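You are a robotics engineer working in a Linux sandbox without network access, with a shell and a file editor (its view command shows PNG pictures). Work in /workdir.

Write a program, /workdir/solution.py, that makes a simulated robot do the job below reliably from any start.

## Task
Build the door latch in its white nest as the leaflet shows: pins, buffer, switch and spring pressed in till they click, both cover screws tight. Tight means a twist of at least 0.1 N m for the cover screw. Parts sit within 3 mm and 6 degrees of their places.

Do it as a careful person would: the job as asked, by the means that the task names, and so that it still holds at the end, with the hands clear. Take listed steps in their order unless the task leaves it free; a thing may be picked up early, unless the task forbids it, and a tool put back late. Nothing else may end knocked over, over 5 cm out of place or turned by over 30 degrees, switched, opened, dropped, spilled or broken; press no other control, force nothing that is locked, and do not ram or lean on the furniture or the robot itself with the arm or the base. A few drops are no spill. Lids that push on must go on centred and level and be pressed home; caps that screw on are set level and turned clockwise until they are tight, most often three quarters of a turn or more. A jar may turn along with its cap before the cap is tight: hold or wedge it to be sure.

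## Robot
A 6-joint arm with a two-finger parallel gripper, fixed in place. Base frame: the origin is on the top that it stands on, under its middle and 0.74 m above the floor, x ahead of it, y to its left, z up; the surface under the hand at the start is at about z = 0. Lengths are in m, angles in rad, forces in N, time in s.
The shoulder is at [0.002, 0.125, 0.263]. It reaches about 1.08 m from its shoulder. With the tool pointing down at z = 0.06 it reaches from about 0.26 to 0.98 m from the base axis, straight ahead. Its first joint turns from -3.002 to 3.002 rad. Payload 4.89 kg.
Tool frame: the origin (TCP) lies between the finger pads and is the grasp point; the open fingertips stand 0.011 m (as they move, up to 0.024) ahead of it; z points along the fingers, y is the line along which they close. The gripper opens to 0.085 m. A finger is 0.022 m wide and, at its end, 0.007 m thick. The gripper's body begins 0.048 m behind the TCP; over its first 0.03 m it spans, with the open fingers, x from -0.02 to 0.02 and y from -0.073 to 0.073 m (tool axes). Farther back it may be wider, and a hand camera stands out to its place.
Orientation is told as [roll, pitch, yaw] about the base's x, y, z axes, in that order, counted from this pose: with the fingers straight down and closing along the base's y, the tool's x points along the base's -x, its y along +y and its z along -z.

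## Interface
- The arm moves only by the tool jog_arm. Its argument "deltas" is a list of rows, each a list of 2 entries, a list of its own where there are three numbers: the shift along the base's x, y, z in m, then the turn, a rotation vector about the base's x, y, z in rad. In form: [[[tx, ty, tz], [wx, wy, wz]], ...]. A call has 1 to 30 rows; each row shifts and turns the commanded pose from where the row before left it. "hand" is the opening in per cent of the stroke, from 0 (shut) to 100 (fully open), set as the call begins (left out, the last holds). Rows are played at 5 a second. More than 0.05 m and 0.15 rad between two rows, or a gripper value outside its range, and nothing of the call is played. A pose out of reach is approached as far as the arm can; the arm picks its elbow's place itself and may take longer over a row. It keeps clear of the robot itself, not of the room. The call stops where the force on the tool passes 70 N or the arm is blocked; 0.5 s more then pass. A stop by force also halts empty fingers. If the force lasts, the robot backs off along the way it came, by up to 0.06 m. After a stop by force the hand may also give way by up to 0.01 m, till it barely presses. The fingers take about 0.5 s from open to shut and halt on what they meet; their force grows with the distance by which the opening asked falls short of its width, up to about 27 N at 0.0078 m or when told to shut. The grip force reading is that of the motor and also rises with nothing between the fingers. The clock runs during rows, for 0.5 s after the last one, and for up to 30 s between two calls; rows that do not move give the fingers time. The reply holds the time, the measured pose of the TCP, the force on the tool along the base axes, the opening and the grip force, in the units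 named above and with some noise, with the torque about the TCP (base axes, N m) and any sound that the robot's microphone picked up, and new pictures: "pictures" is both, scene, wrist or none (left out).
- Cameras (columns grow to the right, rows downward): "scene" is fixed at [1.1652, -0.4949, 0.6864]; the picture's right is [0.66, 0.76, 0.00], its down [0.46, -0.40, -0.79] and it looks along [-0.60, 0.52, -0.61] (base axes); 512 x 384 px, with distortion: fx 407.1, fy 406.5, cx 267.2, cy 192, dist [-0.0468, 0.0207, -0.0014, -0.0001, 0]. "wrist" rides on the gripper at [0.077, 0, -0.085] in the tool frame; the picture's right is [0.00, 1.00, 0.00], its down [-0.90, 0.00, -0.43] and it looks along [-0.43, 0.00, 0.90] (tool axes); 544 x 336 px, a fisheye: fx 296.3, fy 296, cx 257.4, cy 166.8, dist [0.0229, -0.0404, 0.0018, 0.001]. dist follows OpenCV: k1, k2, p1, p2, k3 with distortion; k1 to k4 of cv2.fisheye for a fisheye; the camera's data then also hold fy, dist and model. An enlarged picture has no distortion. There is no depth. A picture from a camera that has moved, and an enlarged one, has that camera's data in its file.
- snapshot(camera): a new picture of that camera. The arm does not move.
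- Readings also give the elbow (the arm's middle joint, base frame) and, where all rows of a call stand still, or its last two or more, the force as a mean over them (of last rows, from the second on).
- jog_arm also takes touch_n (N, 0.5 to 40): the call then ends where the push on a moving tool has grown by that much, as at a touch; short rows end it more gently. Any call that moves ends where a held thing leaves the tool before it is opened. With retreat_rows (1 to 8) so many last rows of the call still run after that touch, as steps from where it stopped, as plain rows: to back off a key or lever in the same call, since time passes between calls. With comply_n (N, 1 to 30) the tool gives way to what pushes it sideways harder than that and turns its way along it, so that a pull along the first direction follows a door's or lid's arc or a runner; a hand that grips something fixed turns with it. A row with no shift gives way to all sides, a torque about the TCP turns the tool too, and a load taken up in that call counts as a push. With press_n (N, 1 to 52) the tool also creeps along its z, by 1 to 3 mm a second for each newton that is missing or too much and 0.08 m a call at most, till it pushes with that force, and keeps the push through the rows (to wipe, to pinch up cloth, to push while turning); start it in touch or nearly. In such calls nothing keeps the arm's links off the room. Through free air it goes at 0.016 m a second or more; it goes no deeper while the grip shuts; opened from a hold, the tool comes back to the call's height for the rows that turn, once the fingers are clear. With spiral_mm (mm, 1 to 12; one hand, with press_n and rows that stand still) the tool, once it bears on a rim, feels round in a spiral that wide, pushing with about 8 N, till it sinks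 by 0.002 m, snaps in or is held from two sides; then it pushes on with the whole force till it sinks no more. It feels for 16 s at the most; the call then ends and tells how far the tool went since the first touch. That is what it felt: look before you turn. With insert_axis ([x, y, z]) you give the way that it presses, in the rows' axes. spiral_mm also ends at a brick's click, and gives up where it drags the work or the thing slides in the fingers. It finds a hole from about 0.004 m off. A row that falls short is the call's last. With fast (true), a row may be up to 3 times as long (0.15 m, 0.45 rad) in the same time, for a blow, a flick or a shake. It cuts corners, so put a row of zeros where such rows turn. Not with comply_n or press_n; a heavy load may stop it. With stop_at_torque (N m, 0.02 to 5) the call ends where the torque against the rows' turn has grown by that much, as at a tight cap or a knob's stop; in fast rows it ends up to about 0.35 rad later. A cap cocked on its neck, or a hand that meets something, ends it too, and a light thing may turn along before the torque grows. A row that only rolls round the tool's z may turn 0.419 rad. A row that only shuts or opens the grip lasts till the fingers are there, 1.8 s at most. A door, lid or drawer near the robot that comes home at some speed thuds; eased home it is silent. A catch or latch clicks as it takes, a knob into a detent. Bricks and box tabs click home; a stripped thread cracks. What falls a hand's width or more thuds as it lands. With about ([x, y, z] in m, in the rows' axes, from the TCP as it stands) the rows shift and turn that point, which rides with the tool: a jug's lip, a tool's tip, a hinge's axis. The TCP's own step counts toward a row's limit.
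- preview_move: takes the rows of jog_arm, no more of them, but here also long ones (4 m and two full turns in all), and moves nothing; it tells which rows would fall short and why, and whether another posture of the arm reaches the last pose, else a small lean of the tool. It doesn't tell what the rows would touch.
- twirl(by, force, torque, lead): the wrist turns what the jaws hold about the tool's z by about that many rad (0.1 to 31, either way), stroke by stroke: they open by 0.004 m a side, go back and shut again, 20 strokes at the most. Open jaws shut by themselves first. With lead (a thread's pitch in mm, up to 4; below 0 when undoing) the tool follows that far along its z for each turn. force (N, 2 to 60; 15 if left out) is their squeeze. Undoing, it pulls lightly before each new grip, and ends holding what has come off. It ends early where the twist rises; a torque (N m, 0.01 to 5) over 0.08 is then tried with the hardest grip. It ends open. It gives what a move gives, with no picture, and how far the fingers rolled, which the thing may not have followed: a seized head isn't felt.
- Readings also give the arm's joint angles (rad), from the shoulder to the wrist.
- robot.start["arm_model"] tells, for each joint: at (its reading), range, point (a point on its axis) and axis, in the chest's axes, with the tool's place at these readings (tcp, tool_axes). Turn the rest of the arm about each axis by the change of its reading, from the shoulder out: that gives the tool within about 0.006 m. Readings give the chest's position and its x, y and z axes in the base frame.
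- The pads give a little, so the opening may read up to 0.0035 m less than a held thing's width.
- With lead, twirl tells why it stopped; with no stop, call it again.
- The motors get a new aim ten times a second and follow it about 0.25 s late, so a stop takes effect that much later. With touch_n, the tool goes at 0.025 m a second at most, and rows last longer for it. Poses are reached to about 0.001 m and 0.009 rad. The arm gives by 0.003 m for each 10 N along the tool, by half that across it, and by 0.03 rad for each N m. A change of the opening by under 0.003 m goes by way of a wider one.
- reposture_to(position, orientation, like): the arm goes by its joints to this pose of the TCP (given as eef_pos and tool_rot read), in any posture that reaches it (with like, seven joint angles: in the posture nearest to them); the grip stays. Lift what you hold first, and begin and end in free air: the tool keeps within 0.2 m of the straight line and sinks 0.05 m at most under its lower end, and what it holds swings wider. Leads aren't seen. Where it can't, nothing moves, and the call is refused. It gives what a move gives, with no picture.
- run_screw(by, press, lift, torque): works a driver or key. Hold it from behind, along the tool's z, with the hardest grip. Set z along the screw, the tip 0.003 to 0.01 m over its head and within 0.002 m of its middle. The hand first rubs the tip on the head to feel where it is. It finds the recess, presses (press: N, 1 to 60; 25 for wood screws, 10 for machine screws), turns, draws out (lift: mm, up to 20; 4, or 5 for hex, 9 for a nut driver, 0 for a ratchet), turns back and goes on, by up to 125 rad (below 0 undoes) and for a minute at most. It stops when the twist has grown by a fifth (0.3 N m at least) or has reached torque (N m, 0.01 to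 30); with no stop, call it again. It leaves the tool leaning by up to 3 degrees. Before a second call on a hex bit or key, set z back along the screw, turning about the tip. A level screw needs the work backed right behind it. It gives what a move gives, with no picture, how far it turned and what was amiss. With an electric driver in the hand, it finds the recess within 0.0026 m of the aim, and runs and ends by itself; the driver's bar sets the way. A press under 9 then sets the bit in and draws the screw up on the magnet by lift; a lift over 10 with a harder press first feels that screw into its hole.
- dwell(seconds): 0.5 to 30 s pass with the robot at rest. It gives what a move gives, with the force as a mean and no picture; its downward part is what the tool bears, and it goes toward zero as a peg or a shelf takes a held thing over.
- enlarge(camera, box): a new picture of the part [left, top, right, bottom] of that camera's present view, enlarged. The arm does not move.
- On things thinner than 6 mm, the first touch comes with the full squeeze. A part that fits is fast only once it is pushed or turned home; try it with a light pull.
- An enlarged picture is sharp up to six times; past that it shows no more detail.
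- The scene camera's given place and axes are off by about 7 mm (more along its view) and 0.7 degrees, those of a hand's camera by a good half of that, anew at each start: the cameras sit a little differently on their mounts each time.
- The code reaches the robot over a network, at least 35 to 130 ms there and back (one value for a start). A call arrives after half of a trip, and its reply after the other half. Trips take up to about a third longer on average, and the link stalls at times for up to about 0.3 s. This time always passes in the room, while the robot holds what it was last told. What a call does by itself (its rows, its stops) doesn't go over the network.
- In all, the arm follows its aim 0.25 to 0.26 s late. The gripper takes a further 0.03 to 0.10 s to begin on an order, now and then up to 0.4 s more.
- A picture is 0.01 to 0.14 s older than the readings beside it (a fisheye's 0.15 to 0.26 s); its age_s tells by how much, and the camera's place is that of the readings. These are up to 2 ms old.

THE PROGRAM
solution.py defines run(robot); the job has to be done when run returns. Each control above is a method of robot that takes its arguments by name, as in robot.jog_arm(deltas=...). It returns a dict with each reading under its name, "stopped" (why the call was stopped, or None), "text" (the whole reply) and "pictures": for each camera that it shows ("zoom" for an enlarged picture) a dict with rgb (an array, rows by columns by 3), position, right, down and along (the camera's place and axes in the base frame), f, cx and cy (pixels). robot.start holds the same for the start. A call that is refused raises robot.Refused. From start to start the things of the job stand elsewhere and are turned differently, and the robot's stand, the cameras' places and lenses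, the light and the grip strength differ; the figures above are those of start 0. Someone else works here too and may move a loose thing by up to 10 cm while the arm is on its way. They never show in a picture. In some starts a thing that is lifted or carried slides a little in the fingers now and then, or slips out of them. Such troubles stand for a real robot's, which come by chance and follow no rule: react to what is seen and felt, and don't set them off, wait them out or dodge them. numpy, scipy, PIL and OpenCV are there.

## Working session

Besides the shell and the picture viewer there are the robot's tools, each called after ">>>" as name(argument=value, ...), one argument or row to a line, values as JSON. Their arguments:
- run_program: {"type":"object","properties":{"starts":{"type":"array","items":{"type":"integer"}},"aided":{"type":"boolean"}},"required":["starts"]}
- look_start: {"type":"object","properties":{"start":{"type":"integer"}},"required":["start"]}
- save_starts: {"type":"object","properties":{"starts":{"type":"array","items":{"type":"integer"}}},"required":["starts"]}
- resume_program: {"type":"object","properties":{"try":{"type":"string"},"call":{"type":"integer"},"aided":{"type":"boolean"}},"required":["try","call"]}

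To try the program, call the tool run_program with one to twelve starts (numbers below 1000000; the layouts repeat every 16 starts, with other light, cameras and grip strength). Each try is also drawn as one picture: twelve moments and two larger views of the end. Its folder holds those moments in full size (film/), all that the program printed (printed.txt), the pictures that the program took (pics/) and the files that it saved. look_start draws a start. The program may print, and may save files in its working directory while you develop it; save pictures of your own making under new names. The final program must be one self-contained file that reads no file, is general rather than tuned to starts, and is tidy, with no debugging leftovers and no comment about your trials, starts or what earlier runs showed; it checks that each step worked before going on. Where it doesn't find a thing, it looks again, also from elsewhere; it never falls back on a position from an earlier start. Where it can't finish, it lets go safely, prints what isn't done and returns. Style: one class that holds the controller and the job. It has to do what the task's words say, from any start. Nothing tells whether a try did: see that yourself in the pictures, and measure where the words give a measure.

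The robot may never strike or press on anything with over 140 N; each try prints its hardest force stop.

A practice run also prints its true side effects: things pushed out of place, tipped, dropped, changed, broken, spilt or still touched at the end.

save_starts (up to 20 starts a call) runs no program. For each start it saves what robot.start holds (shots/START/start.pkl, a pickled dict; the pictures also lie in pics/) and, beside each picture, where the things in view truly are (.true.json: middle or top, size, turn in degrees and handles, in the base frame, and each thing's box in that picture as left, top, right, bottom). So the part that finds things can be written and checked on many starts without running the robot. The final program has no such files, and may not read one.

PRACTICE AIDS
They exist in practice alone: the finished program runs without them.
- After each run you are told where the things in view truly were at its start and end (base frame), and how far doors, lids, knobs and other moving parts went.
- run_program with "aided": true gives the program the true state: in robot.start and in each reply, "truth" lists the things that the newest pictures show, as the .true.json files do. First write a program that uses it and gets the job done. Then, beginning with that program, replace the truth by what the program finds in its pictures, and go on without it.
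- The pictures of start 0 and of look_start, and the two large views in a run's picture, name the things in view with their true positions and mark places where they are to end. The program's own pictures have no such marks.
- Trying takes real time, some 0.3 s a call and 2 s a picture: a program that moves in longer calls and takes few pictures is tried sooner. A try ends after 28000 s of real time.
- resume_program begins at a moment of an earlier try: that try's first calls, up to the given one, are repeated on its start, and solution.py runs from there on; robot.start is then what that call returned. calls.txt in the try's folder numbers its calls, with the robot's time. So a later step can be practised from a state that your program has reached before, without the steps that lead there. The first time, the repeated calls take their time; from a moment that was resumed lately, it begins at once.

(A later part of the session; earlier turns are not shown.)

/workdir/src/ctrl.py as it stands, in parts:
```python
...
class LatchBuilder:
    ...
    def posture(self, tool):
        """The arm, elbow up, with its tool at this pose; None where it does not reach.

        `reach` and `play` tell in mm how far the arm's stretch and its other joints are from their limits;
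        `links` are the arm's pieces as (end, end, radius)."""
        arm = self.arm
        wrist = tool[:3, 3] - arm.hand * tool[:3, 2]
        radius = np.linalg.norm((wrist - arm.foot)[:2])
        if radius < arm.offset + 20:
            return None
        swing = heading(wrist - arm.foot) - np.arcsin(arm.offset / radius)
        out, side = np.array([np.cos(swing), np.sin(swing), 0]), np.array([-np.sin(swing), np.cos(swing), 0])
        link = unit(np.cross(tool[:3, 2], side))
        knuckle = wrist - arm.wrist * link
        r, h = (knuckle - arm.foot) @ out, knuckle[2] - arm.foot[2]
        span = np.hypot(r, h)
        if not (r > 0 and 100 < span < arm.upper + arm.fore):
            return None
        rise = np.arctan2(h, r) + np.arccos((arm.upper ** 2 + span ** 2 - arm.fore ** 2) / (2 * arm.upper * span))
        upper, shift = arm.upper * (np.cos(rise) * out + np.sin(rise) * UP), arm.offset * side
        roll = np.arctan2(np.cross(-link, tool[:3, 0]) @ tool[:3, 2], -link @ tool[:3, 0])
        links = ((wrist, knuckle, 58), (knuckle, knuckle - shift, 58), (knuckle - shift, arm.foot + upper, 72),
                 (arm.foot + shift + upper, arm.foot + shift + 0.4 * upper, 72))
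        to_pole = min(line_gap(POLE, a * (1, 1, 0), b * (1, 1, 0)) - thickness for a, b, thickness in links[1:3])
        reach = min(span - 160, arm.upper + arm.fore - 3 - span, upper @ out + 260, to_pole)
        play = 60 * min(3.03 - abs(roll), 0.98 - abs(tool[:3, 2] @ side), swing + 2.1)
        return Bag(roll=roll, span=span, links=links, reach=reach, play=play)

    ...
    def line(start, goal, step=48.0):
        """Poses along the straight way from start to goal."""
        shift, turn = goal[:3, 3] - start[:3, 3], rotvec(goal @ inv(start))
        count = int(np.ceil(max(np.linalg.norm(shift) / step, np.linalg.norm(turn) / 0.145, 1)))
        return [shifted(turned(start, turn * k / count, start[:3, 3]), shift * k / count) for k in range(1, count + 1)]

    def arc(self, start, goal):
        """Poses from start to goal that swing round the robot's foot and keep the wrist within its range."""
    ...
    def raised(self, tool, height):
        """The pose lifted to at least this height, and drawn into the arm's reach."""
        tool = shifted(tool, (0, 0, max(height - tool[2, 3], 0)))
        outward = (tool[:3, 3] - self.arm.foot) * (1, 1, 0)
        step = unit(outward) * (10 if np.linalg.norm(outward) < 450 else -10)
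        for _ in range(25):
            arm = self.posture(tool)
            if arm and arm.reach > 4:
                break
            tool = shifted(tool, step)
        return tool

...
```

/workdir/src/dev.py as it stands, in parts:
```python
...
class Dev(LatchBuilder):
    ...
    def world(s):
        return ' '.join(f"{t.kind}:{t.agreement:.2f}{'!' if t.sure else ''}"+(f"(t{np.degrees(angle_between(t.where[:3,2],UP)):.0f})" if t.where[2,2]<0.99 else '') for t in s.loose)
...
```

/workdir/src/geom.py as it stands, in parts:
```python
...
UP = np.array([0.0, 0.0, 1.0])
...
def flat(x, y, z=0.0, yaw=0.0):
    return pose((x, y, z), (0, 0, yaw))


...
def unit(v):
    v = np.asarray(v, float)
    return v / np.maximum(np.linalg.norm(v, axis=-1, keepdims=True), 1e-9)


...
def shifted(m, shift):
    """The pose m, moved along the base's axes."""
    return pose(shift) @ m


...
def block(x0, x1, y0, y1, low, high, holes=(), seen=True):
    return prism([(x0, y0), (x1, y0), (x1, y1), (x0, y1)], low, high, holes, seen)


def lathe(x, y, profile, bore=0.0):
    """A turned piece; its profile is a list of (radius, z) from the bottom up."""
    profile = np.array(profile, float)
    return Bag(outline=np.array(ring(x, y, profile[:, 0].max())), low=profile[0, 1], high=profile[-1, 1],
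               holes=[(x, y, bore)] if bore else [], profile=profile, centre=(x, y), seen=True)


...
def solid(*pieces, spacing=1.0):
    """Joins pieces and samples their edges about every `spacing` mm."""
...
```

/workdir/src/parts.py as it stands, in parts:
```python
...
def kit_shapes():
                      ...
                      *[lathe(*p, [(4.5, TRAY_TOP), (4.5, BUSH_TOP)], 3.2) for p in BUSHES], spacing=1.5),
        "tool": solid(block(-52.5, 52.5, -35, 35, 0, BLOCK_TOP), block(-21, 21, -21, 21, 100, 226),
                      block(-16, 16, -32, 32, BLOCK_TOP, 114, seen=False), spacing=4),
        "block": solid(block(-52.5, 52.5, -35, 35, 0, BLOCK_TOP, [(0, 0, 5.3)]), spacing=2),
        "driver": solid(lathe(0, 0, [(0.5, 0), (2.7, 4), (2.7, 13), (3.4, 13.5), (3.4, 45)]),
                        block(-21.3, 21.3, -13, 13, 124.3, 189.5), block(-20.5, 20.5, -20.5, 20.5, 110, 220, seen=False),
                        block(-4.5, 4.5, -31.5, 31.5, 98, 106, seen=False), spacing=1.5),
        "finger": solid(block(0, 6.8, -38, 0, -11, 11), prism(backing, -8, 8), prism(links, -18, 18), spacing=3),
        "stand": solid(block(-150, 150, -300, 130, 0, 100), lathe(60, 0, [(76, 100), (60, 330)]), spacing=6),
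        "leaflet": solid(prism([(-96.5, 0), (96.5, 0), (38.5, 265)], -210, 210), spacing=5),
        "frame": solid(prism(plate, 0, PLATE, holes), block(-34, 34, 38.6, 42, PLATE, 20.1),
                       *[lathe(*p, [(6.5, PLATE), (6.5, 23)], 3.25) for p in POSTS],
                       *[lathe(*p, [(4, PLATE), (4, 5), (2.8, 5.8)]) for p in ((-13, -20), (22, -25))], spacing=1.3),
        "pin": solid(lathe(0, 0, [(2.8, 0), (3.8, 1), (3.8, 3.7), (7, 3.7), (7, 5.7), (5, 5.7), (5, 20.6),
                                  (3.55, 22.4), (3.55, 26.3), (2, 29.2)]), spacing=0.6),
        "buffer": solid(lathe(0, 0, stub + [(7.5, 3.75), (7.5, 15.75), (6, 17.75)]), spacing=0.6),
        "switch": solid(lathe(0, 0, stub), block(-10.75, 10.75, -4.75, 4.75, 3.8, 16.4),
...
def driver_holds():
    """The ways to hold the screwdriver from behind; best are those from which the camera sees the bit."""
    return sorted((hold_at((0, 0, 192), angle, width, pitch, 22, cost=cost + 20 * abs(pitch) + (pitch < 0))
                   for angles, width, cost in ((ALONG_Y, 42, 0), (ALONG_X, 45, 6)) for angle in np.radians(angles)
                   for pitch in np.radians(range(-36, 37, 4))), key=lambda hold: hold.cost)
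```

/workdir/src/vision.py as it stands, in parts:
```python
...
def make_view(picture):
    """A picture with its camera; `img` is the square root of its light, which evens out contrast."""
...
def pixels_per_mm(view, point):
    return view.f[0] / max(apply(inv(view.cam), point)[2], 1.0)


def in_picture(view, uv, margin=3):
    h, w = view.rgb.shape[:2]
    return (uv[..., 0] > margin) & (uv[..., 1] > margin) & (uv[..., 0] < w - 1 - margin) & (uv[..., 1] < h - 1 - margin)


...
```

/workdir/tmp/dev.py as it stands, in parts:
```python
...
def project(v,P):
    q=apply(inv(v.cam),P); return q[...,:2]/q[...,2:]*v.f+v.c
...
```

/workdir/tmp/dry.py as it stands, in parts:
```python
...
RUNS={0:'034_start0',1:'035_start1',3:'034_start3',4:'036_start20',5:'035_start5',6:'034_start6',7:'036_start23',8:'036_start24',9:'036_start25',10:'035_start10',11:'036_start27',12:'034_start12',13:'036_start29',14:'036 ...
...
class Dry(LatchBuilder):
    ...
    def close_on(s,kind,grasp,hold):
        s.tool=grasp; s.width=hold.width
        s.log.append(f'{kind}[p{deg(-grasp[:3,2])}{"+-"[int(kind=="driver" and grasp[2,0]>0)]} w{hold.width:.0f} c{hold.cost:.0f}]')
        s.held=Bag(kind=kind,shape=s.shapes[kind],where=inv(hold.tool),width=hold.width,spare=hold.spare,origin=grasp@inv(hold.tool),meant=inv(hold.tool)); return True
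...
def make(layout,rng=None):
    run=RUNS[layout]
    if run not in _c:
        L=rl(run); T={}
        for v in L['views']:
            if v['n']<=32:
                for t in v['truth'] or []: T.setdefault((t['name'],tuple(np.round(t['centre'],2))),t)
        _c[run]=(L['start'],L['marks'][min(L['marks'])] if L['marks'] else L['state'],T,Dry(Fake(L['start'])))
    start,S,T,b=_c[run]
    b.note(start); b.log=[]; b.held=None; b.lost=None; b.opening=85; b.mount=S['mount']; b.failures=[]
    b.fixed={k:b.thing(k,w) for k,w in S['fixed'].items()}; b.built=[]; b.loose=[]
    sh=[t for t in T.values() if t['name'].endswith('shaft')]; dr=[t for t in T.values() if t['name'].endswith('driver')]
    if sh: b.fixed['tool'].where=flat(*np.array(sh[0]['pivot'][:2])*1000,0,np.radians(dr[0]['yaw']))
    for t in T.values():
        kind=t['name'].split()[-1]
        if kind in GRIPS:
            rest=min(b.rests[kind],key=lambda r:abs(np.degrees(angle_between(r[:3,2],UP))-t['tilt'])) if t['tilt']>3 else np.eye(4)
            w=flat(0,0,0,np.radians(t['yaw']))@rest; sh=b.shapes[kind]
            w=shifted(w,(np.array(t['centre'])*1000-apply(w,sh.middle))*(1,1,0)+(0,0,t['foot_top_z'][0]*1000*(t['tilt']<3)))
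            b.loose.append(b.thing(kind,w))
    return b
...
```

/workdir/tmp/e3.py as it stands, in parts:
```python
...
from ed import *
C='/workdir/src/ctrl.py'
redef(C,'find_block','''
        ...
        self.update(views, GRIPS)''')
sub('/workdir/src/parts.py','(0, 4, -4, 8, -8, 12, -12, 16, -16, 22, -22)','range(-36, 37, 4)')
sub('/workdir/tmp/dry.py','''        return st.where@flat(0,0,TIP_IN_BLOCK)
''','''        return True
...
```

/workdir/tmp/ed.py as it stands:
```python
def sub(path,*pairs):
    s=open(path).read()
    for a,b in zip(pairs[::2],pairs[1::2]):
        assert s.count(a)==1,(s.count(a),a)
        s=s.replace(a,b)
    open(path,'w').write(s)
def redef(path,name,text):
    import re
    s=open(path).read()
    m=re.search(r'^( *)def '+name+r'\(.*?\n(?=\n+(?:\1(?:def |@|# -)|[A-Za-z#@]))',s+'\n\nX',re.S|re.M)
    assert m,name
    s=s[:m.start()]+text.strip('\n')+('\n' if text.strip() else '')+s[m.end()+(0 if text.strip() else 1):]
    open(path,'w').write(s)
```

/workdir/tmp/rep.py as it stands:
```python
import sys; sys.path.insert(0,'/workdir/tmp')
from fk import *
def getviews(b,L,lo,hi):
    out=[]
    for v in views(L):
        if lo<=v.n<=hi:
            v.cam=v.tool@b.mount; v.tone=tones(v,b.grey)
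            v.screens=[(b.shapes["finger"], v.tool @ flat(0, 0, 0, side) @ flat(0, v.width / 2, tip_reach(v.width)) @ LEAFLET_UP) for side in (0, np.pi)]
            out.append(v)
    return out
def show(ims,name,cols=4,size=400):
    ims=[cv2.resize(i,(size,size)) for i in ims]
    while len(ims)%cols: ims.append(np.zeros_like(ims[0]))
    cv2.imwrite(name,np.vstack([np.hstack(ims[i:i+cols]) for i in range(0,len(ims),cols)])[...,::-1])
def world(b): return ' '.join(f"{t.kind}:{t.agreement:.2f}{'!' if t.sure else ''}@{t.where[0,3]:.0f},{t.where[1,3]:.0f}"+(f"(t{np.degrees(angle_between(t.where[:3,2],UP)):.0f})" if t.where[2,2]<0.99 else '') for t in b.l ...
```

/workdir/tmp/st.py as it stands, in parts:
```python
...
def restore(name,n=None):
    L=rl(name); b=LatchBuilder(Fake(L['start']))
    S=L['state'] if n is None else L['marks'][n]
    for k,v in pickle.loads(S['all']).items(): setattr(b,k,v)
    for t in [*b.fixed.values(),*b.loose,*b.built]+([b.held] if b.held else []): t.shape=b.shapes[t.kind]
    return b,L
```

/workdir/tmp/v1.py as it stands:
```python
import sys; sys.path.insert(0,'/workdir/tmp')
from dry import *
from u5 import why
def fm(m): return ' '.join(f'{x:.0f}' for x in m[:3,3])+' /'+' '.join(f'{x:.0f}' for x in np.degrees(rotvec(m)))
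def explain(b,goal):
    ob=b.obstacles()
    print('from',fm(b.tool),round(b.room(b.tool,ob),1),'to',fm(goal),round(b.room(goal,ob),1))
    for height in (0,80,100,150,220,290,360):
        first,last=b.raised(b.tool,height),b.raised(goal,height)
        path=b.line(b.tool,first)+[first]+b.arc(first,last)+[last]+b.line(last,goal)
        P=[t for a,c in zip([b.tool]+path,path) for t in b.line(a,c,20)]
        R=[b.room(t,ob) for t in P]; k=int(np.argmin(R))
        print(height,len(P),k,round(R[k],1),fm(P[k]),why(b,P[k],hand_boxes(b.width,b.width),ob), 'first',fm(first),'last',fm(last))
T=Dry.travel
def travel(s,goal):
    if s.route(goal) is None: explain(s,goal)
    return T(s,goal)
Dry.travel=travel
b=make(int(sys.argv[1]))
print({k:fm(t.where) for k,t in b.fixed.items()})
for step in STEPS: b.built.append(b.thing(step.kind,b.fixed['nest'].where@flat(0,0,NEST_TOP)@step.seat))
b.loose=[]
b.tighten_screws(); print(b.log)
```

```bash
cd /workdir; export OMP_NUM_THREADS=1 OPENBLAS_NUM_THREADS=1; python3 - <<'E'
import sys; sys.path.insert(0,'tmp')
from ed import *
sub('tmp/v1.py','''path=b.line(b.tool,first)+[first]+b.arc(first,last)+[last]+b.line(last,goal)''','''C=[b.tool,first,first,*(b.raised(t,0) for t in b.arc(first,last)),last,goal]; path=[t for a,c in zip(C,C[1:]) for t in b.line(a,c)]''')
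sub('tmp/v1.py',"        print(height,len(P)","        if height==0: print(np.round(R,0))\n        print(height,len(P)")
E
python3 tmp/v1.py 8 | cut -c1-220; ls runs/036_start24/ runs/036_start24/film
```

```text
{'stand': '0 0 0 /0 0 0', 'nest': '230 -600 -0 /-0 0 90', 'leaflet': '-149 -592 0 /2 -127 -127', 'tray': '281 -364 -0 /-0 -0 90', 'tool': '80 -317 0 /0 0 68'}
from 80 -317 283 /143 97 -15 -5.0 to 202 -652 272 /-104 135 11 23.8
[ -5.  -5.  -1. -99. -99. -99.  15.  22.  18.  15.  14.  13.  14.  15.  17.  24.  37.  50.  50.  50.  51.  50.  50.  45.  38.  28.  21.  20.  21.  24.  24.  24.]
0 32 3 -99.0 83 -352 283 /141 100 -15 reach -5 play 13 99.0 99.0 98.0 97.0 97.0 97.0 L 180/384 153/384 134/370 52/287 first 80 -317 283 /143 97 -15 last 202 -652 272 /-104 135 11
80 32 3 -99.0 83 -352 283 /141 100 -15 reach -5 play 13 99.0 99.0 98.0 97.0 97.0 97.0 L 180/384 153/384 134/370 52/287 first 80 -317 283 /143 97 -15 last 202 -652 272 /-104 135 11
100 32 3 -99.0 83 -352 283 /141 100 -15 reach -5 play 13 99.0 99.0 98.0 97.0 97.0 97.0 L 180/384 153/384 134/370 52/287 first 80 -317 283 /143 97 -15 last 202 -652 272 /-104 135 11
150 32 3 -99.0 83 -352 283 /141 100 -15 reach -5 play 13 99.0 99.0 98.0 97.0 97.0 97.0 L 180/384 153/384 134/370 52/287 first 80 -317 283 /143 97 -15 last 202 -652 272 /-104 135 11
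220 32 3 -99.0 83 -352 283 /141 100 -15 reach -5 play 13 99.0 99.0 98.0 97.0 97.0 97.0 L 180/384 153/384 134/370 52/287 first 80 -317 283 /143 97 -15 last 202 -652 272 /-104 135 11
290 32 3 -99.0 83 -352 290 /141 100 -15 reach -5 play 13 99.0 99.0 98.0 97.0 97.0 97.0 L 185/391 159/391 140/377 52/286 first 80 -317 290 /143 97 -15 last 202 -652 290 /-104 135 11
360 40 6 -99.0 83 -352 360 /141 100 -15 reach -5 play 13 99.0 99.0 98.0 97.0 97.0 97.0 L 241/461 220/461 194/447 52/282 first 80 -317 360 /143 97 -15 last 202 -652 360 /-104 135 11
from 148 -512 301 /-75 149 9 50.0 to 80 -317 283 /143 97 -15 -5.0
[ 50.  50.  50.  51.  51.  50.  50.  47.  40.  34.  30.  28.  27.  26.  25.  24.  23.  22.  22.  23.  24.  26.  17. -99. -99. -99.  -1.  -5.  -5.  -5.]
0 30 23 -99.0 86 -390 284 /139 103 -14 reach -2 play 15 99.0 99.0 98.0 97.0 97.0 97.0 L 207/386 180/386 156/372 52/295 first 148 -512 301 /-75 149 9 last 80 -317 283 /143 97 -15
80 30 23 -99.0 86 -390 284 /139 103 -14 reach -2 play 15 99.0 99.0 98.0 97.0 97.0 97.0 L 207/386 180/386 156/372 52/295 first 148 -512 301 /-75 149 9 last 80 -317 283 /143 97 -15
100 30 23 -99.0 86 -390 284 /139 103 -14 reach -2 play 15 99.0 99.0 98.0 97.0 97.0 97.0 L 207/386 180/386 156/372 52/295 first 148 -512 301 /-75 149 9 last 80 -317 283 /143 97 -15
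150 30 23 -99.0 86 -390 284 /139 103 -14 reach -2 play 15 99.0 99.0 98.0 97.0 97.0 97.0 L 207/386 180/386 156/372 52/295 first 148 -512 301 /-75 149 9 last 80 -317 283 /143 97 -15
220 30 23 -99.0 86 -390 284 /139 103 -14 reach -2 play 15 99.0 99.0 98.0 97.0 97.0 97.0 L 207/386 180/386 156/372 52/295 first 148 -512 301 /-75 149 9 last 80 -317 283 /143 97 -15
290 30 23 -99.0 86 -390 290 /139 103 -14 reach -2 play 15 99.0 99.0 98.0 97.0 97.0 97.0 L 212/392 185/392 160/378 52/294 first 148 -512 301 /-75 149 9 last 80 -317 290 /143 97 -15
360 36 26 -99.0 86 -390 360 /139 103 -14 reach -2 play 15 99.0 99.0 98.0 97.0 97.0 97.0 L 263/462 241/462 208/448 52/291 first 148 -512 360 /-75 149 9 last 80 -317 360 /143 97 -15
['driver[p12+ w42 c5]', 'span4.7', 'noway:travel', 'span4.7', 'noway:travel', 'LIMIT(-2,15)']
runs/036_start24/:
calls.txt
film
film.png
log.pkl
pics
printed.txt
solution.py
trace.txt

runs/036_start24/film:
00_0s.png
01_25s.png
02_85s.png
03_112s.png
04_158s.png
05_201s.png
06_310s.png
07_377s.png
08_509s.png
09_640s.png
10_852s.png
11_926s.png
```

```bash
cd /workdir; export OMP_NUM_THREADS=1 OPENBLAS_NUM_THREADS=1; python3 - <<'E'
import sys; sys.path.insert(0,'tmp')
from ed import *
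sub('src/ctrl.py','''        step = unit(outward) * (10 if np.linalg.norm(outward) < 450 else -10)
        for _ in range(25):
            arm = self.posture(tool)
            if arm and arm.reach > 4:
                break
            tool = shifted(tool, step)
''','''        step = unit(outward) * (10 if np.linalg.norm(outward) < 450 else -10)
        for _ in range(25):
            arm = self.posture(tool)
            if arm and arm.reach > 4:
                break
            tool = shifted(tool, np.cross(UP, 5 * unit(outward)) if arm and arm.to_pole <= 4 else step)
''','return Bag(roll=roll, span=span, links=links, reach=reach, play=play)','return Bag(roll=roll, span=span, links=links, reach=reach, play=play, to_pole=to_pole)')
sub('src/parts.py','cost=cost + 20 * abs(pitch) + (pitch < 0))','cost=cost + max(20 * pitch, -50 * pitch))')
sub('tmp/dry.py','"+-"[int(kind=="driver" and grasp[2,0]>0)]','"-" if kind=="driver" and grasp[2,0]<-0.01 else ""')
E
python3 tmp/v1.py 8 | cut -c1-220; for l in 0 4 7 14 15; do python3 tmp/v1.py $l | tail -1; done
cat > tmp/v3.py <<'E'
import sys; sys.path.insert(0,'/workdir/tmp')
from dry import *
L=rl('036_start27'); print([ (v['n']) for v in L['views']])
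b,L=restore('036_start27',25)
print(world(b))
V=getviews(b,L,0,25)
ims=[]
for v in V:
    uv=project(v,np.array([203,-523,5.]))
    if in_picture(v,uv,20):
        s=pixels_per_mm(v,np.array([203,-523,5.])); r=int(50*s); x,y=uv.astype(int)
        ims.append(cv2.getRectSubPix(v.rgb,(2*r,2*r),(int(x),int(y))))
show(ims,'tmp/o.png',3,400)
E
python3 tmp/v3.py
```

```text
{'stand': '0 0 0 /0 0 0', 'nest': '230 -600 -0 /-0 0 90', 'leaflet': '-149 -592 0 /2 -127 -127', 'tray': '281 -364 -0 /-0 -0 90', 'tool': '80 -317 0 /0 0 68'}
from 148 -512 301 /-75 149 9 50.0 to 80 -317 283 /-32 -165 -3 -5.0
[50. 50. 50. 50. 51. 50. 50. 50. 44. 37. 32. 28. 25. 21. 19. 17. 17. 13.  5. -3. -5. -5. -5. -5.]
0 24 20 -5.0 82 -327 284 /-27 -167 -5 reach 12 play 19 99.0 99.0 98.0 97.0 97.0 97.0 L 225/405 200/410 173/396 52/294 first 148 -512 301 /-75 149 9 last 80 -317 283 /-32 -165 -3
80 24 20 -5.0 82 -327 284 /-27 -167 -5 reach 12 play 19 99.0 99.0 98.0 97.0 97.0 97.0 L 225/405 200/410 173/396 52/294 first 148 -512 301 /-75 149 9 last 80 -317 283 /-32 -165 -3
100 24 20 -5.0 82 -327 284 /-27 -167 -5 reach 12 play 19 99.0 99.0 98.0 97.0 97.0 97.0 L 225/405 200/410 173/396 52/294 first 148 -512 301 /-75 149 9 last 80 -317 283 /-32 -165 -3
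150 24 20 -5.0 82 -327 284 /-27 -167 -5 reach 12 play 19 99.0 99.0 98.0 97.0 97.0 97.0 L 225/405 200/410 173/396 52/294 first 148 -512 301 /-75 149 9 last 80 -317 283 /-32 -165 -3
220 24 20 -5.0 82 -327 284 /-27 -167 -5 reach 12 play 19 99.0 99.0 98.0 97.0 97.0 97.0 L 225/405 200/410 173/396 52/294 first 148 -512 301 /-75 149 9 last 80 -317 283 /-32 -165 -3
290 24 20 -5.0 82 -327 291 /-27 -167 -5 reach 12 play 19 99.0 99.0 98.0 97.0 97.0 97.0 L 230/412 206/417 178/403 52/293 first 148 -512 301 /-75 149 9 last 80 -317 290 /-32 -165 -3
360 30 29 -5.0 80 -317 283 /-32 -165 -3 reach 12 play 19 99.0 99.0 98.0 97.0 97.0 97.0 L 216/403 191/407 166/393 52/292 first 148 -512 360 /-75 149 9 last 80 -317 360 /-32 -165 -3
['driver[p12 w45 c10]', 'span4.7', 'span4.7', 'noway:travel']
['driver[p8 w42 c3]', 'span4.7', 'span4.7']
['driver[p8 w42 c3]', 'span4.7', 'span4.7']
['driver[p8- w42 c7]', 'span4.7', 'span4.7']
['driver[p12- w42 c10]', 'span4.7', 'span4.7']
['driver[p12 w42 c4]', 'span4.7', 'span4.7']
[3, 5, 7, 9, 11, 13, 15, 17, 19, 21, 23, 25, 27, 29, 41, 43, 54, 56, 69, 71, 83, 85, 97, 99, 111, 113, 125, 127, 139, 141, 143, 155, 157, 159, 161, 178, 180]
frame:0.91@472,-794 switch:0.76@154,-356 spring:0.76@110,-574(t12) claw:0.79@335,-753 pawl:0.86@337,-846 lever:0.90@171,-740 cover:0.73@117,-681 buffer:0.88@292,-529 pin:0.34@200,-517(t98) pin:0.79@248,-369 pin:0.75@463,-663 screw:0.43@147,-549
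```

View /workdir/tmp/o.png

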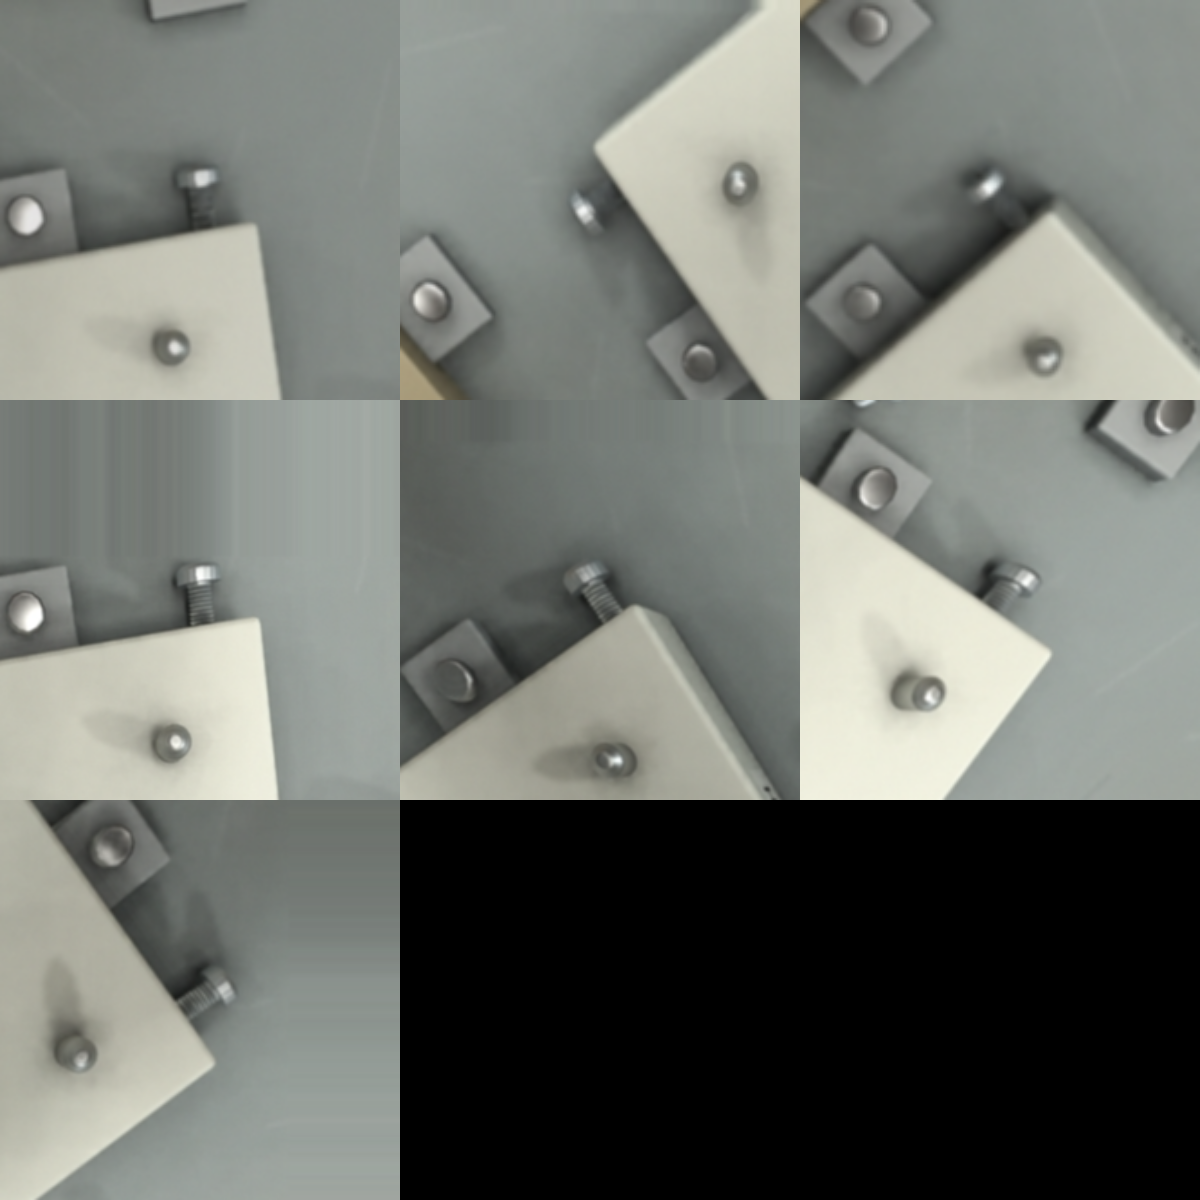

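```bash
cd /workdir; export OMP_NUM_THREADS=1 OPENBLAS_NUM_THREADS=1; python3 - <<'E'
import sys; sys.path.insert(0,'tmp')
from ed import *
sub('tmp/dry.py',"w=flat(0,0,0,np.radians(t['yaw']))@rest;","w=flat(0,0,0,np.radians(t['yaw']+180*(layout==11 and t['tilt']>3 and kind=='screw')))@rest;")
E
python3 tmp/dry.py 11
cat > tmp/v4.py <<'E'
import sys; sys.path.insert(0,'/workdir/tmp')
from dry import *
ims=[]
for run in ('036_start24','036_start27'):
  L=rl(run); b=make(int(run.split('start')[1])%16)
  v=make_view(L['start']['pictures']['scene']); im=cv2.resize(v.rgb,None,fx=2,fy=2)
  P=b.shapes['stand'].points
  for u in project(v,P)*2: cv2.circle(im,(int(u[0]),int(u[1])),1,(255,0,0),-1)
  ims.append(im)
cv2.imwrite('tmp/o.png',np.vstack(ims)[...,::-1])
E
python3 tmp/v4.py
```

```text
11 12 frame[p0 w3 c-0] pin[p0 w10 c-0] pin[p0 w10 c-0] buffer[p0 w15 c-0] switch[p0 w22 c0] spring[p22 w12 c4] claw[p0 w18 c1] pawl[p0 w22 c2] lever[p0 w17 c3] cover[p0 w6 c1] screw[p0 w13 c5] t77->77 screw[p67 w11 c6] screw[p20 w11 c3] driver[p32 w42 c11] span4.7 span4.2 25s
```

View /workdir/tmp/o.png

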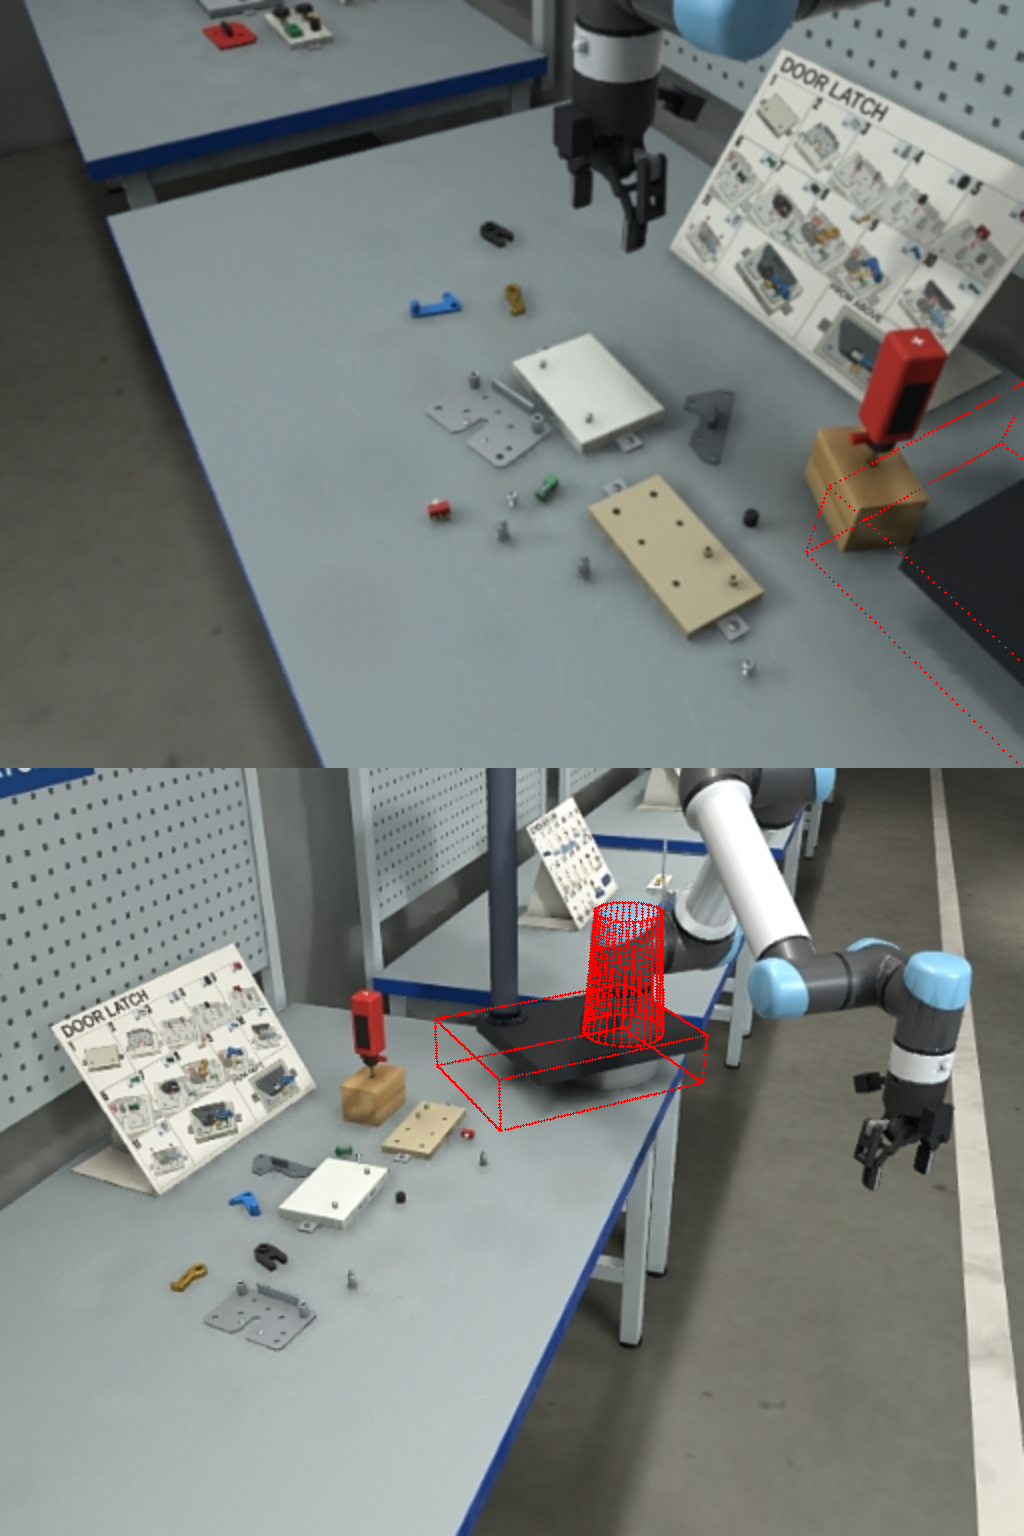

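```bash
cd /workdir; export OMP_NUM_THREADS=1 OPENBLAS_NUM_THREADS=1; cat > tmp/v5.py <<'E'
import sys; sys.path.insert(0,'/workdir/tmp')
from dry import *
from scipy.optimize import least_squares
v8=make_view(rl('036_start24')['start']['pictures']['scene']); v11=make_view(rl('036_start27')['start']['pictures']['scene'])
r=least_squares(lambda p:np.r_[project(v8,p)-(451,283),project(v11,p)-(271.5,155)],(100,-200,100)); print(r.x,r.fun)
for z in (80,100):
  for v,u in ((v8,(451,283)),(v8,(511,240)),(v8,(511,340)),(v11,(271.5,155)),(v11,(238.5,131)),(v11,(353,136)),(v11,(290,113))):
    r=least_squares(lambda p:project(v,np.r_[p,z])-u,(0,-200)); print(z,u,r.x.round())
ims=[]
for l in (0,1,3,4,5,6,7,9,10,12,13,14,15,8,11):
    v=make_view(rl(RUNS[l])['start']['pictures']['scene']); im=v.rgb.copy()
    P=solid(block(-120,120,-220,120,0,100),spacing=5).points
    for u in project(v,P): cv2.circle(im,(int(u[0]),int(u[1])),0,(255,0,0),-1)
    ims.append(im)
ims.append(ims[0]*0)
cv2.imwrite('tmp/o.png',np.vstack([np.hstack(ims[i:i+4]) for i in range(0,16,4)])[...,::-1])
E
python3 tmp/v5.py
```

```text
[ 142.82 -210.84   79.36] [ 0.09 -0.29  0.42  0.46]
80 (451, 283) [ 144. -210.]
80 (511, 240) [ -34. -221.]
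80 (511, 340) [147. -85.]
80 (271.5, 155) [ 140. -211.]
80 (238.5, 131) [-107. -230.]
80 (353, 136) [131. 143.]
80 (290, 113) [-185.   42.]
100 (451, 283) [ 160. -203.]
100 (511, 240) [ -12. -213.]
100 (511, 340) [163. -81.]
100 (271.5, 155) [ 176. -230.]
100 (238.5, 131) [ -64. -248.]
100 (353, 136) [168. 115.]
100 (290, 113) [-141.   17.]
```

View /workdir/tmp/o.png

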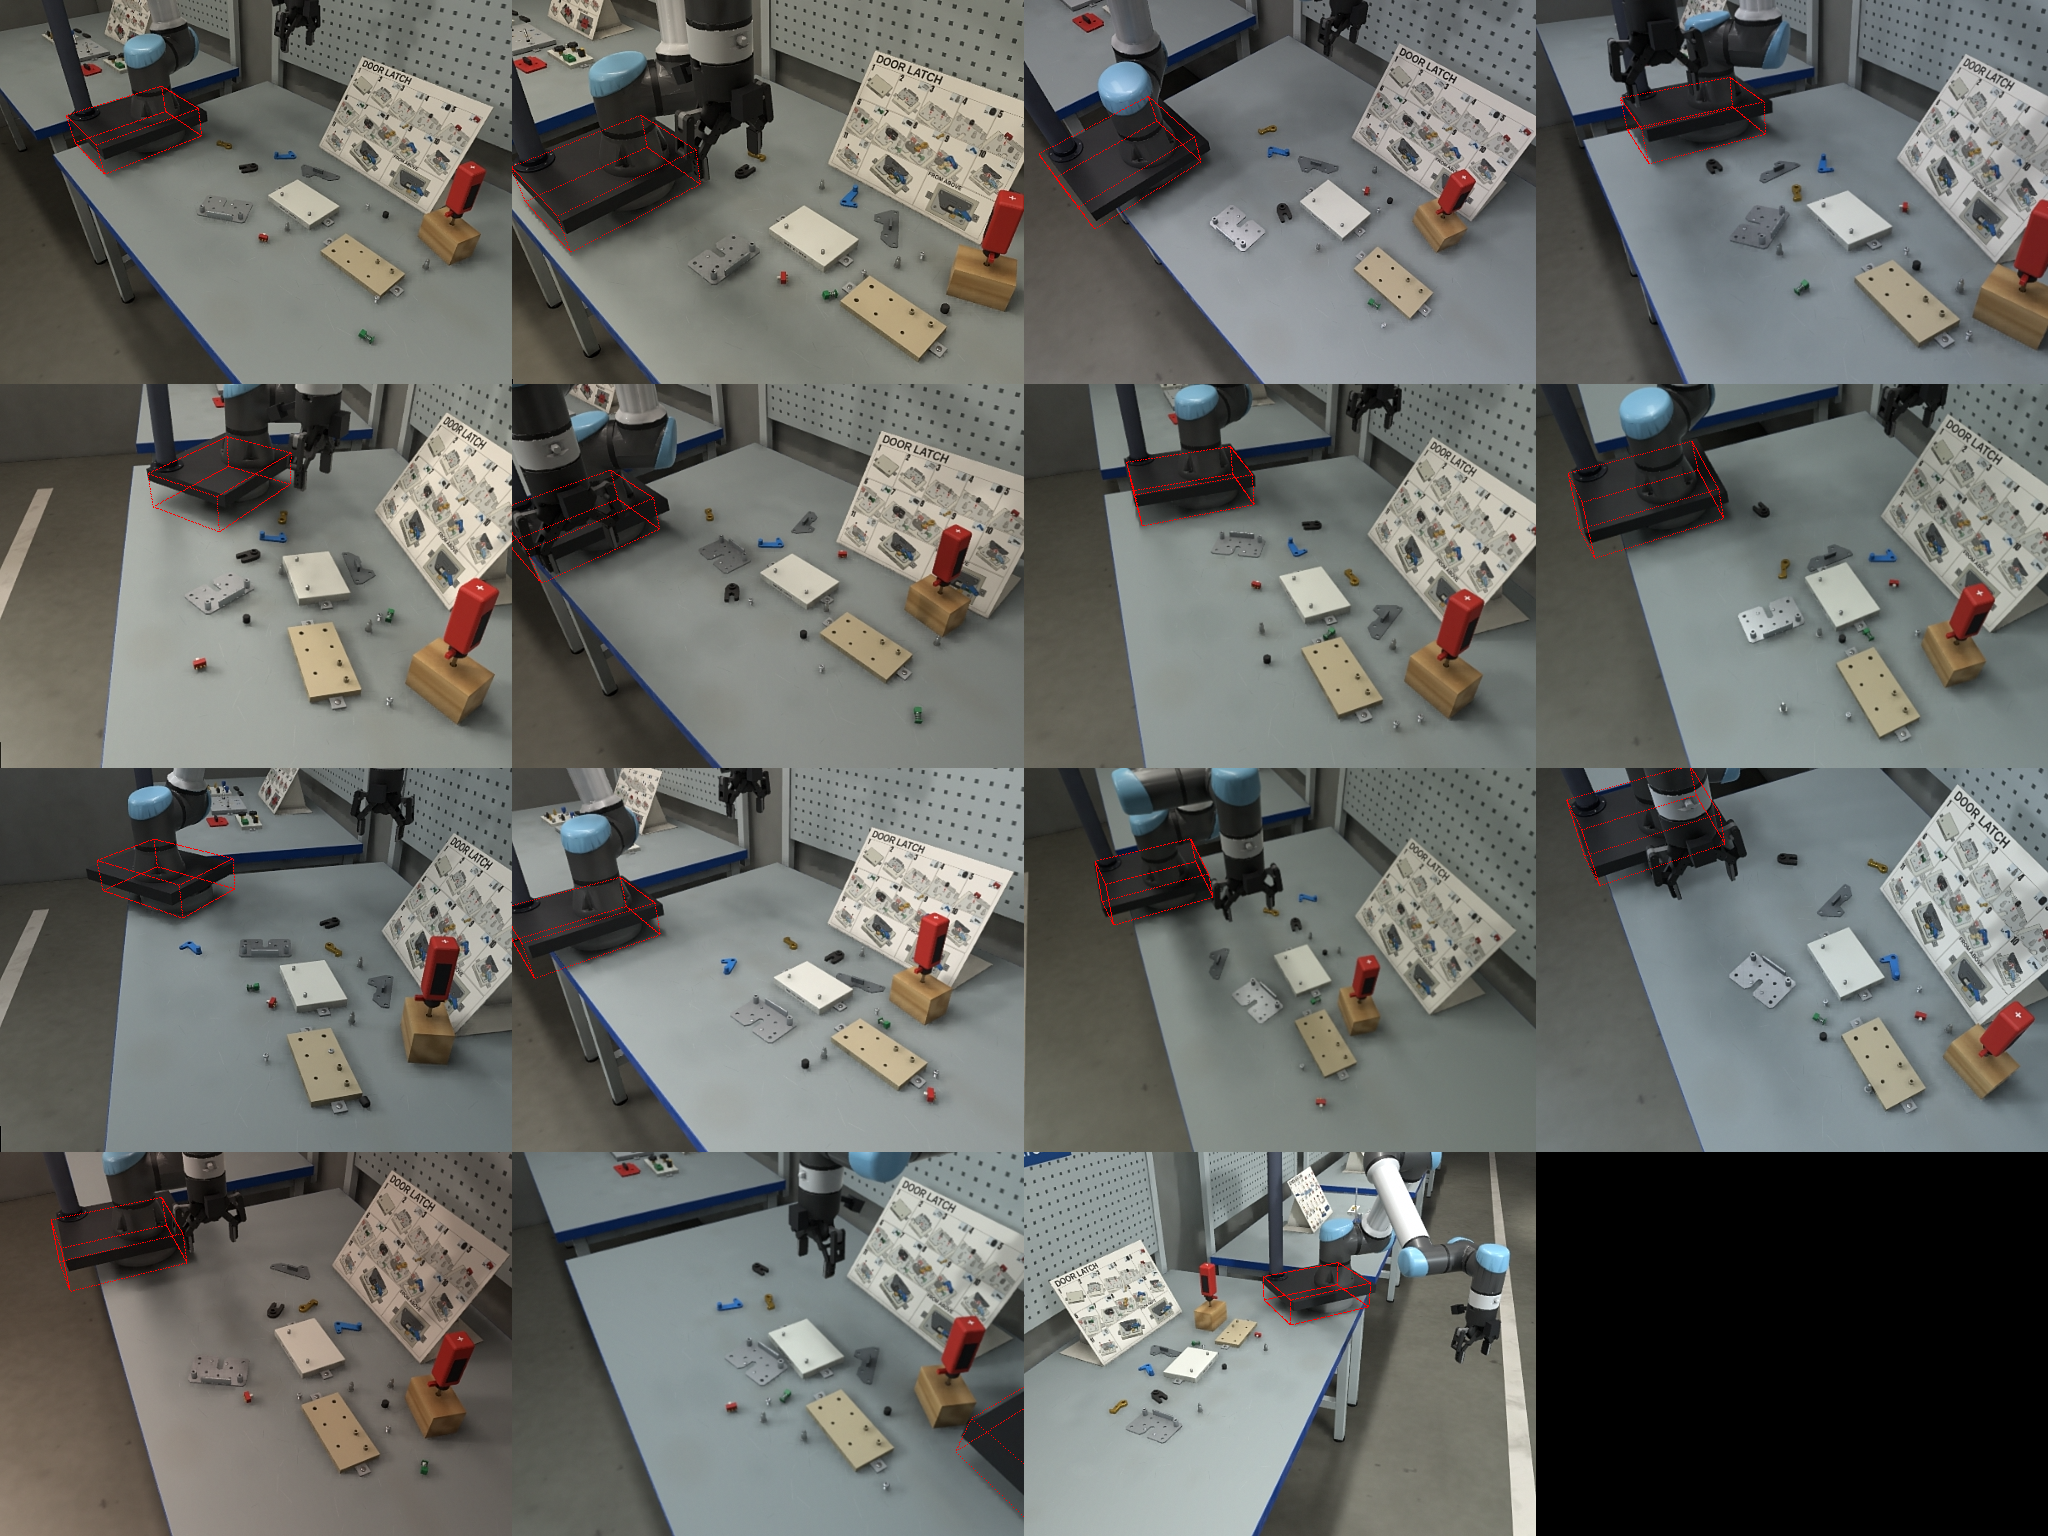

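```bash
cd /workdir; export OMP_NUM_THREADS=1 OPENBLAS_NUM_THREADS=1; python3 - <<'E'
import sys; sys.path.insert(0,'tmp')
from ed import *
sub('src/parts.py','block(-150, 150, -300, 130, 0, 100), lathe(60, 0, [(76, 100), (60, 330)])','block(-150, 150, -230, 150, 0, 85), lathe(0, 0, [(80, 85), (70, 330)])')
E
cat > tmp/v6.py <<'E'
import sys; sys.path.insert(0,'/workdir/tmp')
from dry import *
b=make(8); print(b.arm)
for k,R in b.rests.items(): print(k,round(b.shapes[k].radius),b.shapes[k].centre.round(1),[tuple(np.round(r[2,:3],2)) for r in R])
E
python3 tmp/v6.py | sed 's/np.float64//g'; python3 tmp/v1.py 8 | tail -1; cat tmp/fk.py; cat tmp/tr.sh; tmp/tr.sh 036_start25 100 400 170 | grep -v "^\[[0-9]* [0-9]*s\]  .*TOUCH" | grep -v "MARK\|sits True\|set_in True\|engage\|stroke False" | tail -32
```

```text
namespace(foot=array([ 60. ,   0.1, 263.1]), offset=(133.97779000000003), upper=(425.04666806531526), fore=(391.98757496153485), wrist=(99.97699000000001), hand=(242.00000000000009))
frame 75 [-0.5  5.2  3.4] [((0.0), (0.0), (1.0)), ((1.0), (0.0), (0.0)), ((0.0), (1.0), (0.0)), ((0.0), (-1.0), (0.0)), ((-1.0), (0.0), (0.0)), ((0.0), (0.29), (-0.96))]
pin 15 [ 0.   0.  12.5] [((0.0), (0.0), (1.0)), ((0.99), (0.0), (-0.13)), ((0.0), (0.0), (-1.0))]
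buffer 11 [ 0.   0.  10.4] [((0.0), (0.0), (1.0)), ((0.56), (0.0), (0.83)), ((1.0), (0.0), (0.0)), ((0.8), (0.0), (-0.6)), ((0.0), (0.0), (-1.0))]
switch 15 [-0.  -0.5 10. ] [((0.0), (0.0), (1.0)), ((-0.32), (-0.17), (0.93)), ((-0.35), (0.11), (0.93)), ((0.35), (0.11), (0.93)), ((0.29), (-0.24), (0.93)), ((0.12), (0.61), (0.78)), ((0.0), (-0.79), (0.62)), ((1.0), (0.0), (0.0)), ((0.87), (-0.49), (0.0)), ((-1.0), (0.0), (0.0)), ((-0.87), (-0.49), (0.0)), ((-0.71), (0.71), (0.0)), ((0.61), (0.79), (0.0)), ((0.0), (1.0), (0.0)), ((0.0), (-0.86), (-0.52)), ((0.0), (0.0), (-1.0))]
spring 16 [-6.9  0.  10. ] [((0.2), (0.0), (0.98)), ((0.11), (0.36), (0.93)), ((-0.84), (0.0), (0.54)), ((-1.0), (0.0), (0.0)), ((1.0), (0.0), (0.0)), ((0.0), (-1.0), (0.0)), ((0.0), (1.0), (0.0)), ((-0.01), (0.0), (-1.0))]
claw 32 [11.  -0.8  5.4] [((0.0), (0.0), (1.0)), ((0.0), (1.0), (0.0)), ((-0.99), (-0.13), (0.0)), ((0.0), (-1.0), (0.0)), ((0.99), (-0.12), (0.0)), ((-0.2), (-0.03), (-0.98))]
pawl 31 [ -4.5 -18.    4.9] [((0.0), (0.0), (1.0)), ((0.98), (-0.22), (0.0)), ((0.0), (1.0), (0.0)), ((-0.97), (0.26), (-0.0)), ((-0.22), (-0.97), (0.0)), ((0.54), (-0.12), (-0.83)), ((-0.53), (0.14), (-0.83)), ((0.32), (-0.17), (-0.93)), ((-0.35), (-0.01), (-0.94)), ((0.06), (-0.18), (-0.98)), ((-0.08), (-0.16), (-0.98))]
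lever 38 [ 21.7 -14.3   4.6] [((0.0), (0.0), (1.0)), ((-0.47), (-0.88), (0.0)), ((0.0), (1.0), (-0.0)), ((-0.97), (0.25), (0.0)), ((1.0), (-0.08), (0.0)), ((0.0), (0.99), (-0.14)), ((-0.46), (-0.87), (-0.18)), ((-0.26), (-0.74), (-0.61)), ((0.26), (-0.02), (-0.97))]
cover 66 [-3.9 16.4  2.5] [((0.0), (0.0), (1.0)), ((0.83), (0.56), (0.0)), ((0.0), (-1.0), (0.0)), ((-0.29), (0.96), (0.0)), ((0.0), (-0.65), (-0.76)), ((0.0), (0.39), (-0.92)), ((0.0), (0.0), (-1.0))]
screw 9 [ 0.   0.  10.4] [((0.0), (0.0), (1.0)), ((0.97), (0.0), (0.23)), ((0.76), (0.0), (-0.65)), ((0.0), (0.0), (-1.0))]
['driver[p12 w45 c10]', 'span4.7', 'span4.7']
import sys; sys.path.insert(0,'/workdir/tmp')
from st import *
def fk(start,q):
    m=start['arm_model']; P=np.array(m['point'])*1000+np.array(start['chest position'])*1000; A=np.array(m['axis']); q0=np.array(m['at'])
    T=np.eye(4); pts=[]; axes=[]
    for i in range(len(q)):
        pts.append(apply(T,P[i])); axes.append(T[:3,:3]@A[i])
        T=T@turned(np.eye(4),A[i]*(q[i]-q0[i]),P[i])
    tcp=apply(T,(np.array(m['tcp'])+start['chest position'])*1000)
    return np.array(pts),np.array(axes),tcp
def toolof(r):
    t=pose(np.array(r['eef_pos'])*1000); t[:3,:3]=Rotation.from_euler('xyz',r['tool_rot']).as_matrix()@FINGERS_DOWN[:3,:3]; return t
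#!/bin/bash
# tr.sh run from to [width]
awk -F'[][ ]' -v a=$2 -v b=$3 '$2>=a && $2<=b' /workdir/runs/$1/trace.txt | sed -e 's/the force on the tool changed by as much as was asked; the commanded pose now lies on the row.s line, as far along as the tool got/TOUCH/' -e 's/; the commanded pose is now the measured one//' -e "s/, 'insert_axis': \[0, 0, -1\]//" -e 's/the tool went since the first touch/went/' -e 's/it sank and bears again, or is held from two sides/SANK/' -e 's/stopped in row/row/' -e 's/    jog_arm//' -e "s/'//g" | cut -c1-${4:-200}
[176 388s] plan spring 1 None 
[176 388s] plan spring 12 None cpu3
[176 388s] plan spring 2 None cpu2
[176 388s] plan spring 2 (35.2, 9.16 -0.00 -7.53 /-90.0 0.0 155.9;, 20.6) cpu2
[184 410s] close_on True 11.9 11.6 -0.12 -0.01 -0.27 /-0.3 -0.3 -0.0; 
[185 411s] pick True 11.9 
[189 422s] set_down None 
[189 422s] restage None cpu7
[193 429s] find spring 462.42 89.22 21.37 /-127.2 -0.1 -127.2; 0.72 cpu2
[193 429s] plan spring 1 None 
[193 429s] plan spring 12 (8.3, 8.60 -0.00 28.89 /-173.9 0.0 46.6;, 20.6) 
[200 445s] close_on True 12.1 11.6 0.23 -0.12 -0.46 /-0.1 0.1 0.1; 
[201 447s] pick True 12.1 
[205 456s] set_down None 
[205 456s] restage None 
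[209 464s] find spring 460.80 89.71 0.36 /18.2 -0.0 178.8; 0.71 cpu2
[209 464s] plan spring 1 (4.0, 0.00 0.00 36.20 /180.0 -0.0 0.0;, 20.6) 
[215 477s] close_on True 12.0 11.6 0.36 0.63 0.40 /0.2 0.1 0.4; 
[216 479s] pick True 12.0 
[217 483s]  {} | row 20: the held thing left the tool F [0.4, 0.1, -0.4] w 0.0
[217 483s] lower SLIPPED 532.22 207.71 0.00 /0.0 0.0 -46.5; 534.30 207.70 79.60 /164.0 -70.4 -3.9;
[218 485s] set_in False 
[228 512s] search spring 0 claw:0.63 pawl:0.76 lever:0.87 cover:0.78 screw:0.71! spring:0.55(t90) screw:0.49 screw:0.35 cpu2
[232 523s] find spring 481.65 176.93 0.69 /5.6 -26.2 -120.4; 0.63 cpu9
[232 523s] plan spring 1 (4.1, 0.00 0.00 36.20 /0.0 180.0 0.0;, 20.6) 
[235 535s] pick False 20.6 
[241 552s] search spring 0 claw:0.63 pawl:0.85 lever:0.87 cover:0.81 screw:0.71! screw:0.49 spring:0.79(t22) 
[261 594s] search spring 1 claw:0.84 pawl:0.73 lever:0.86 cover:0.85 spring:0.54(t22) screw:0.61 screw:0.59 cpu4
[293 668s] search spring 2 claw:0.86 pawl:0.66 lever:0.90 cover:0.77 spring:0.54(t22) screw:0.50 screw:0.51(t180) cpu9
[297 684s] find UNFINISHED no spring was found
[297 684s] install UNFINISHED no spring was found
[299 687s] END real 919 cpu 142
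```

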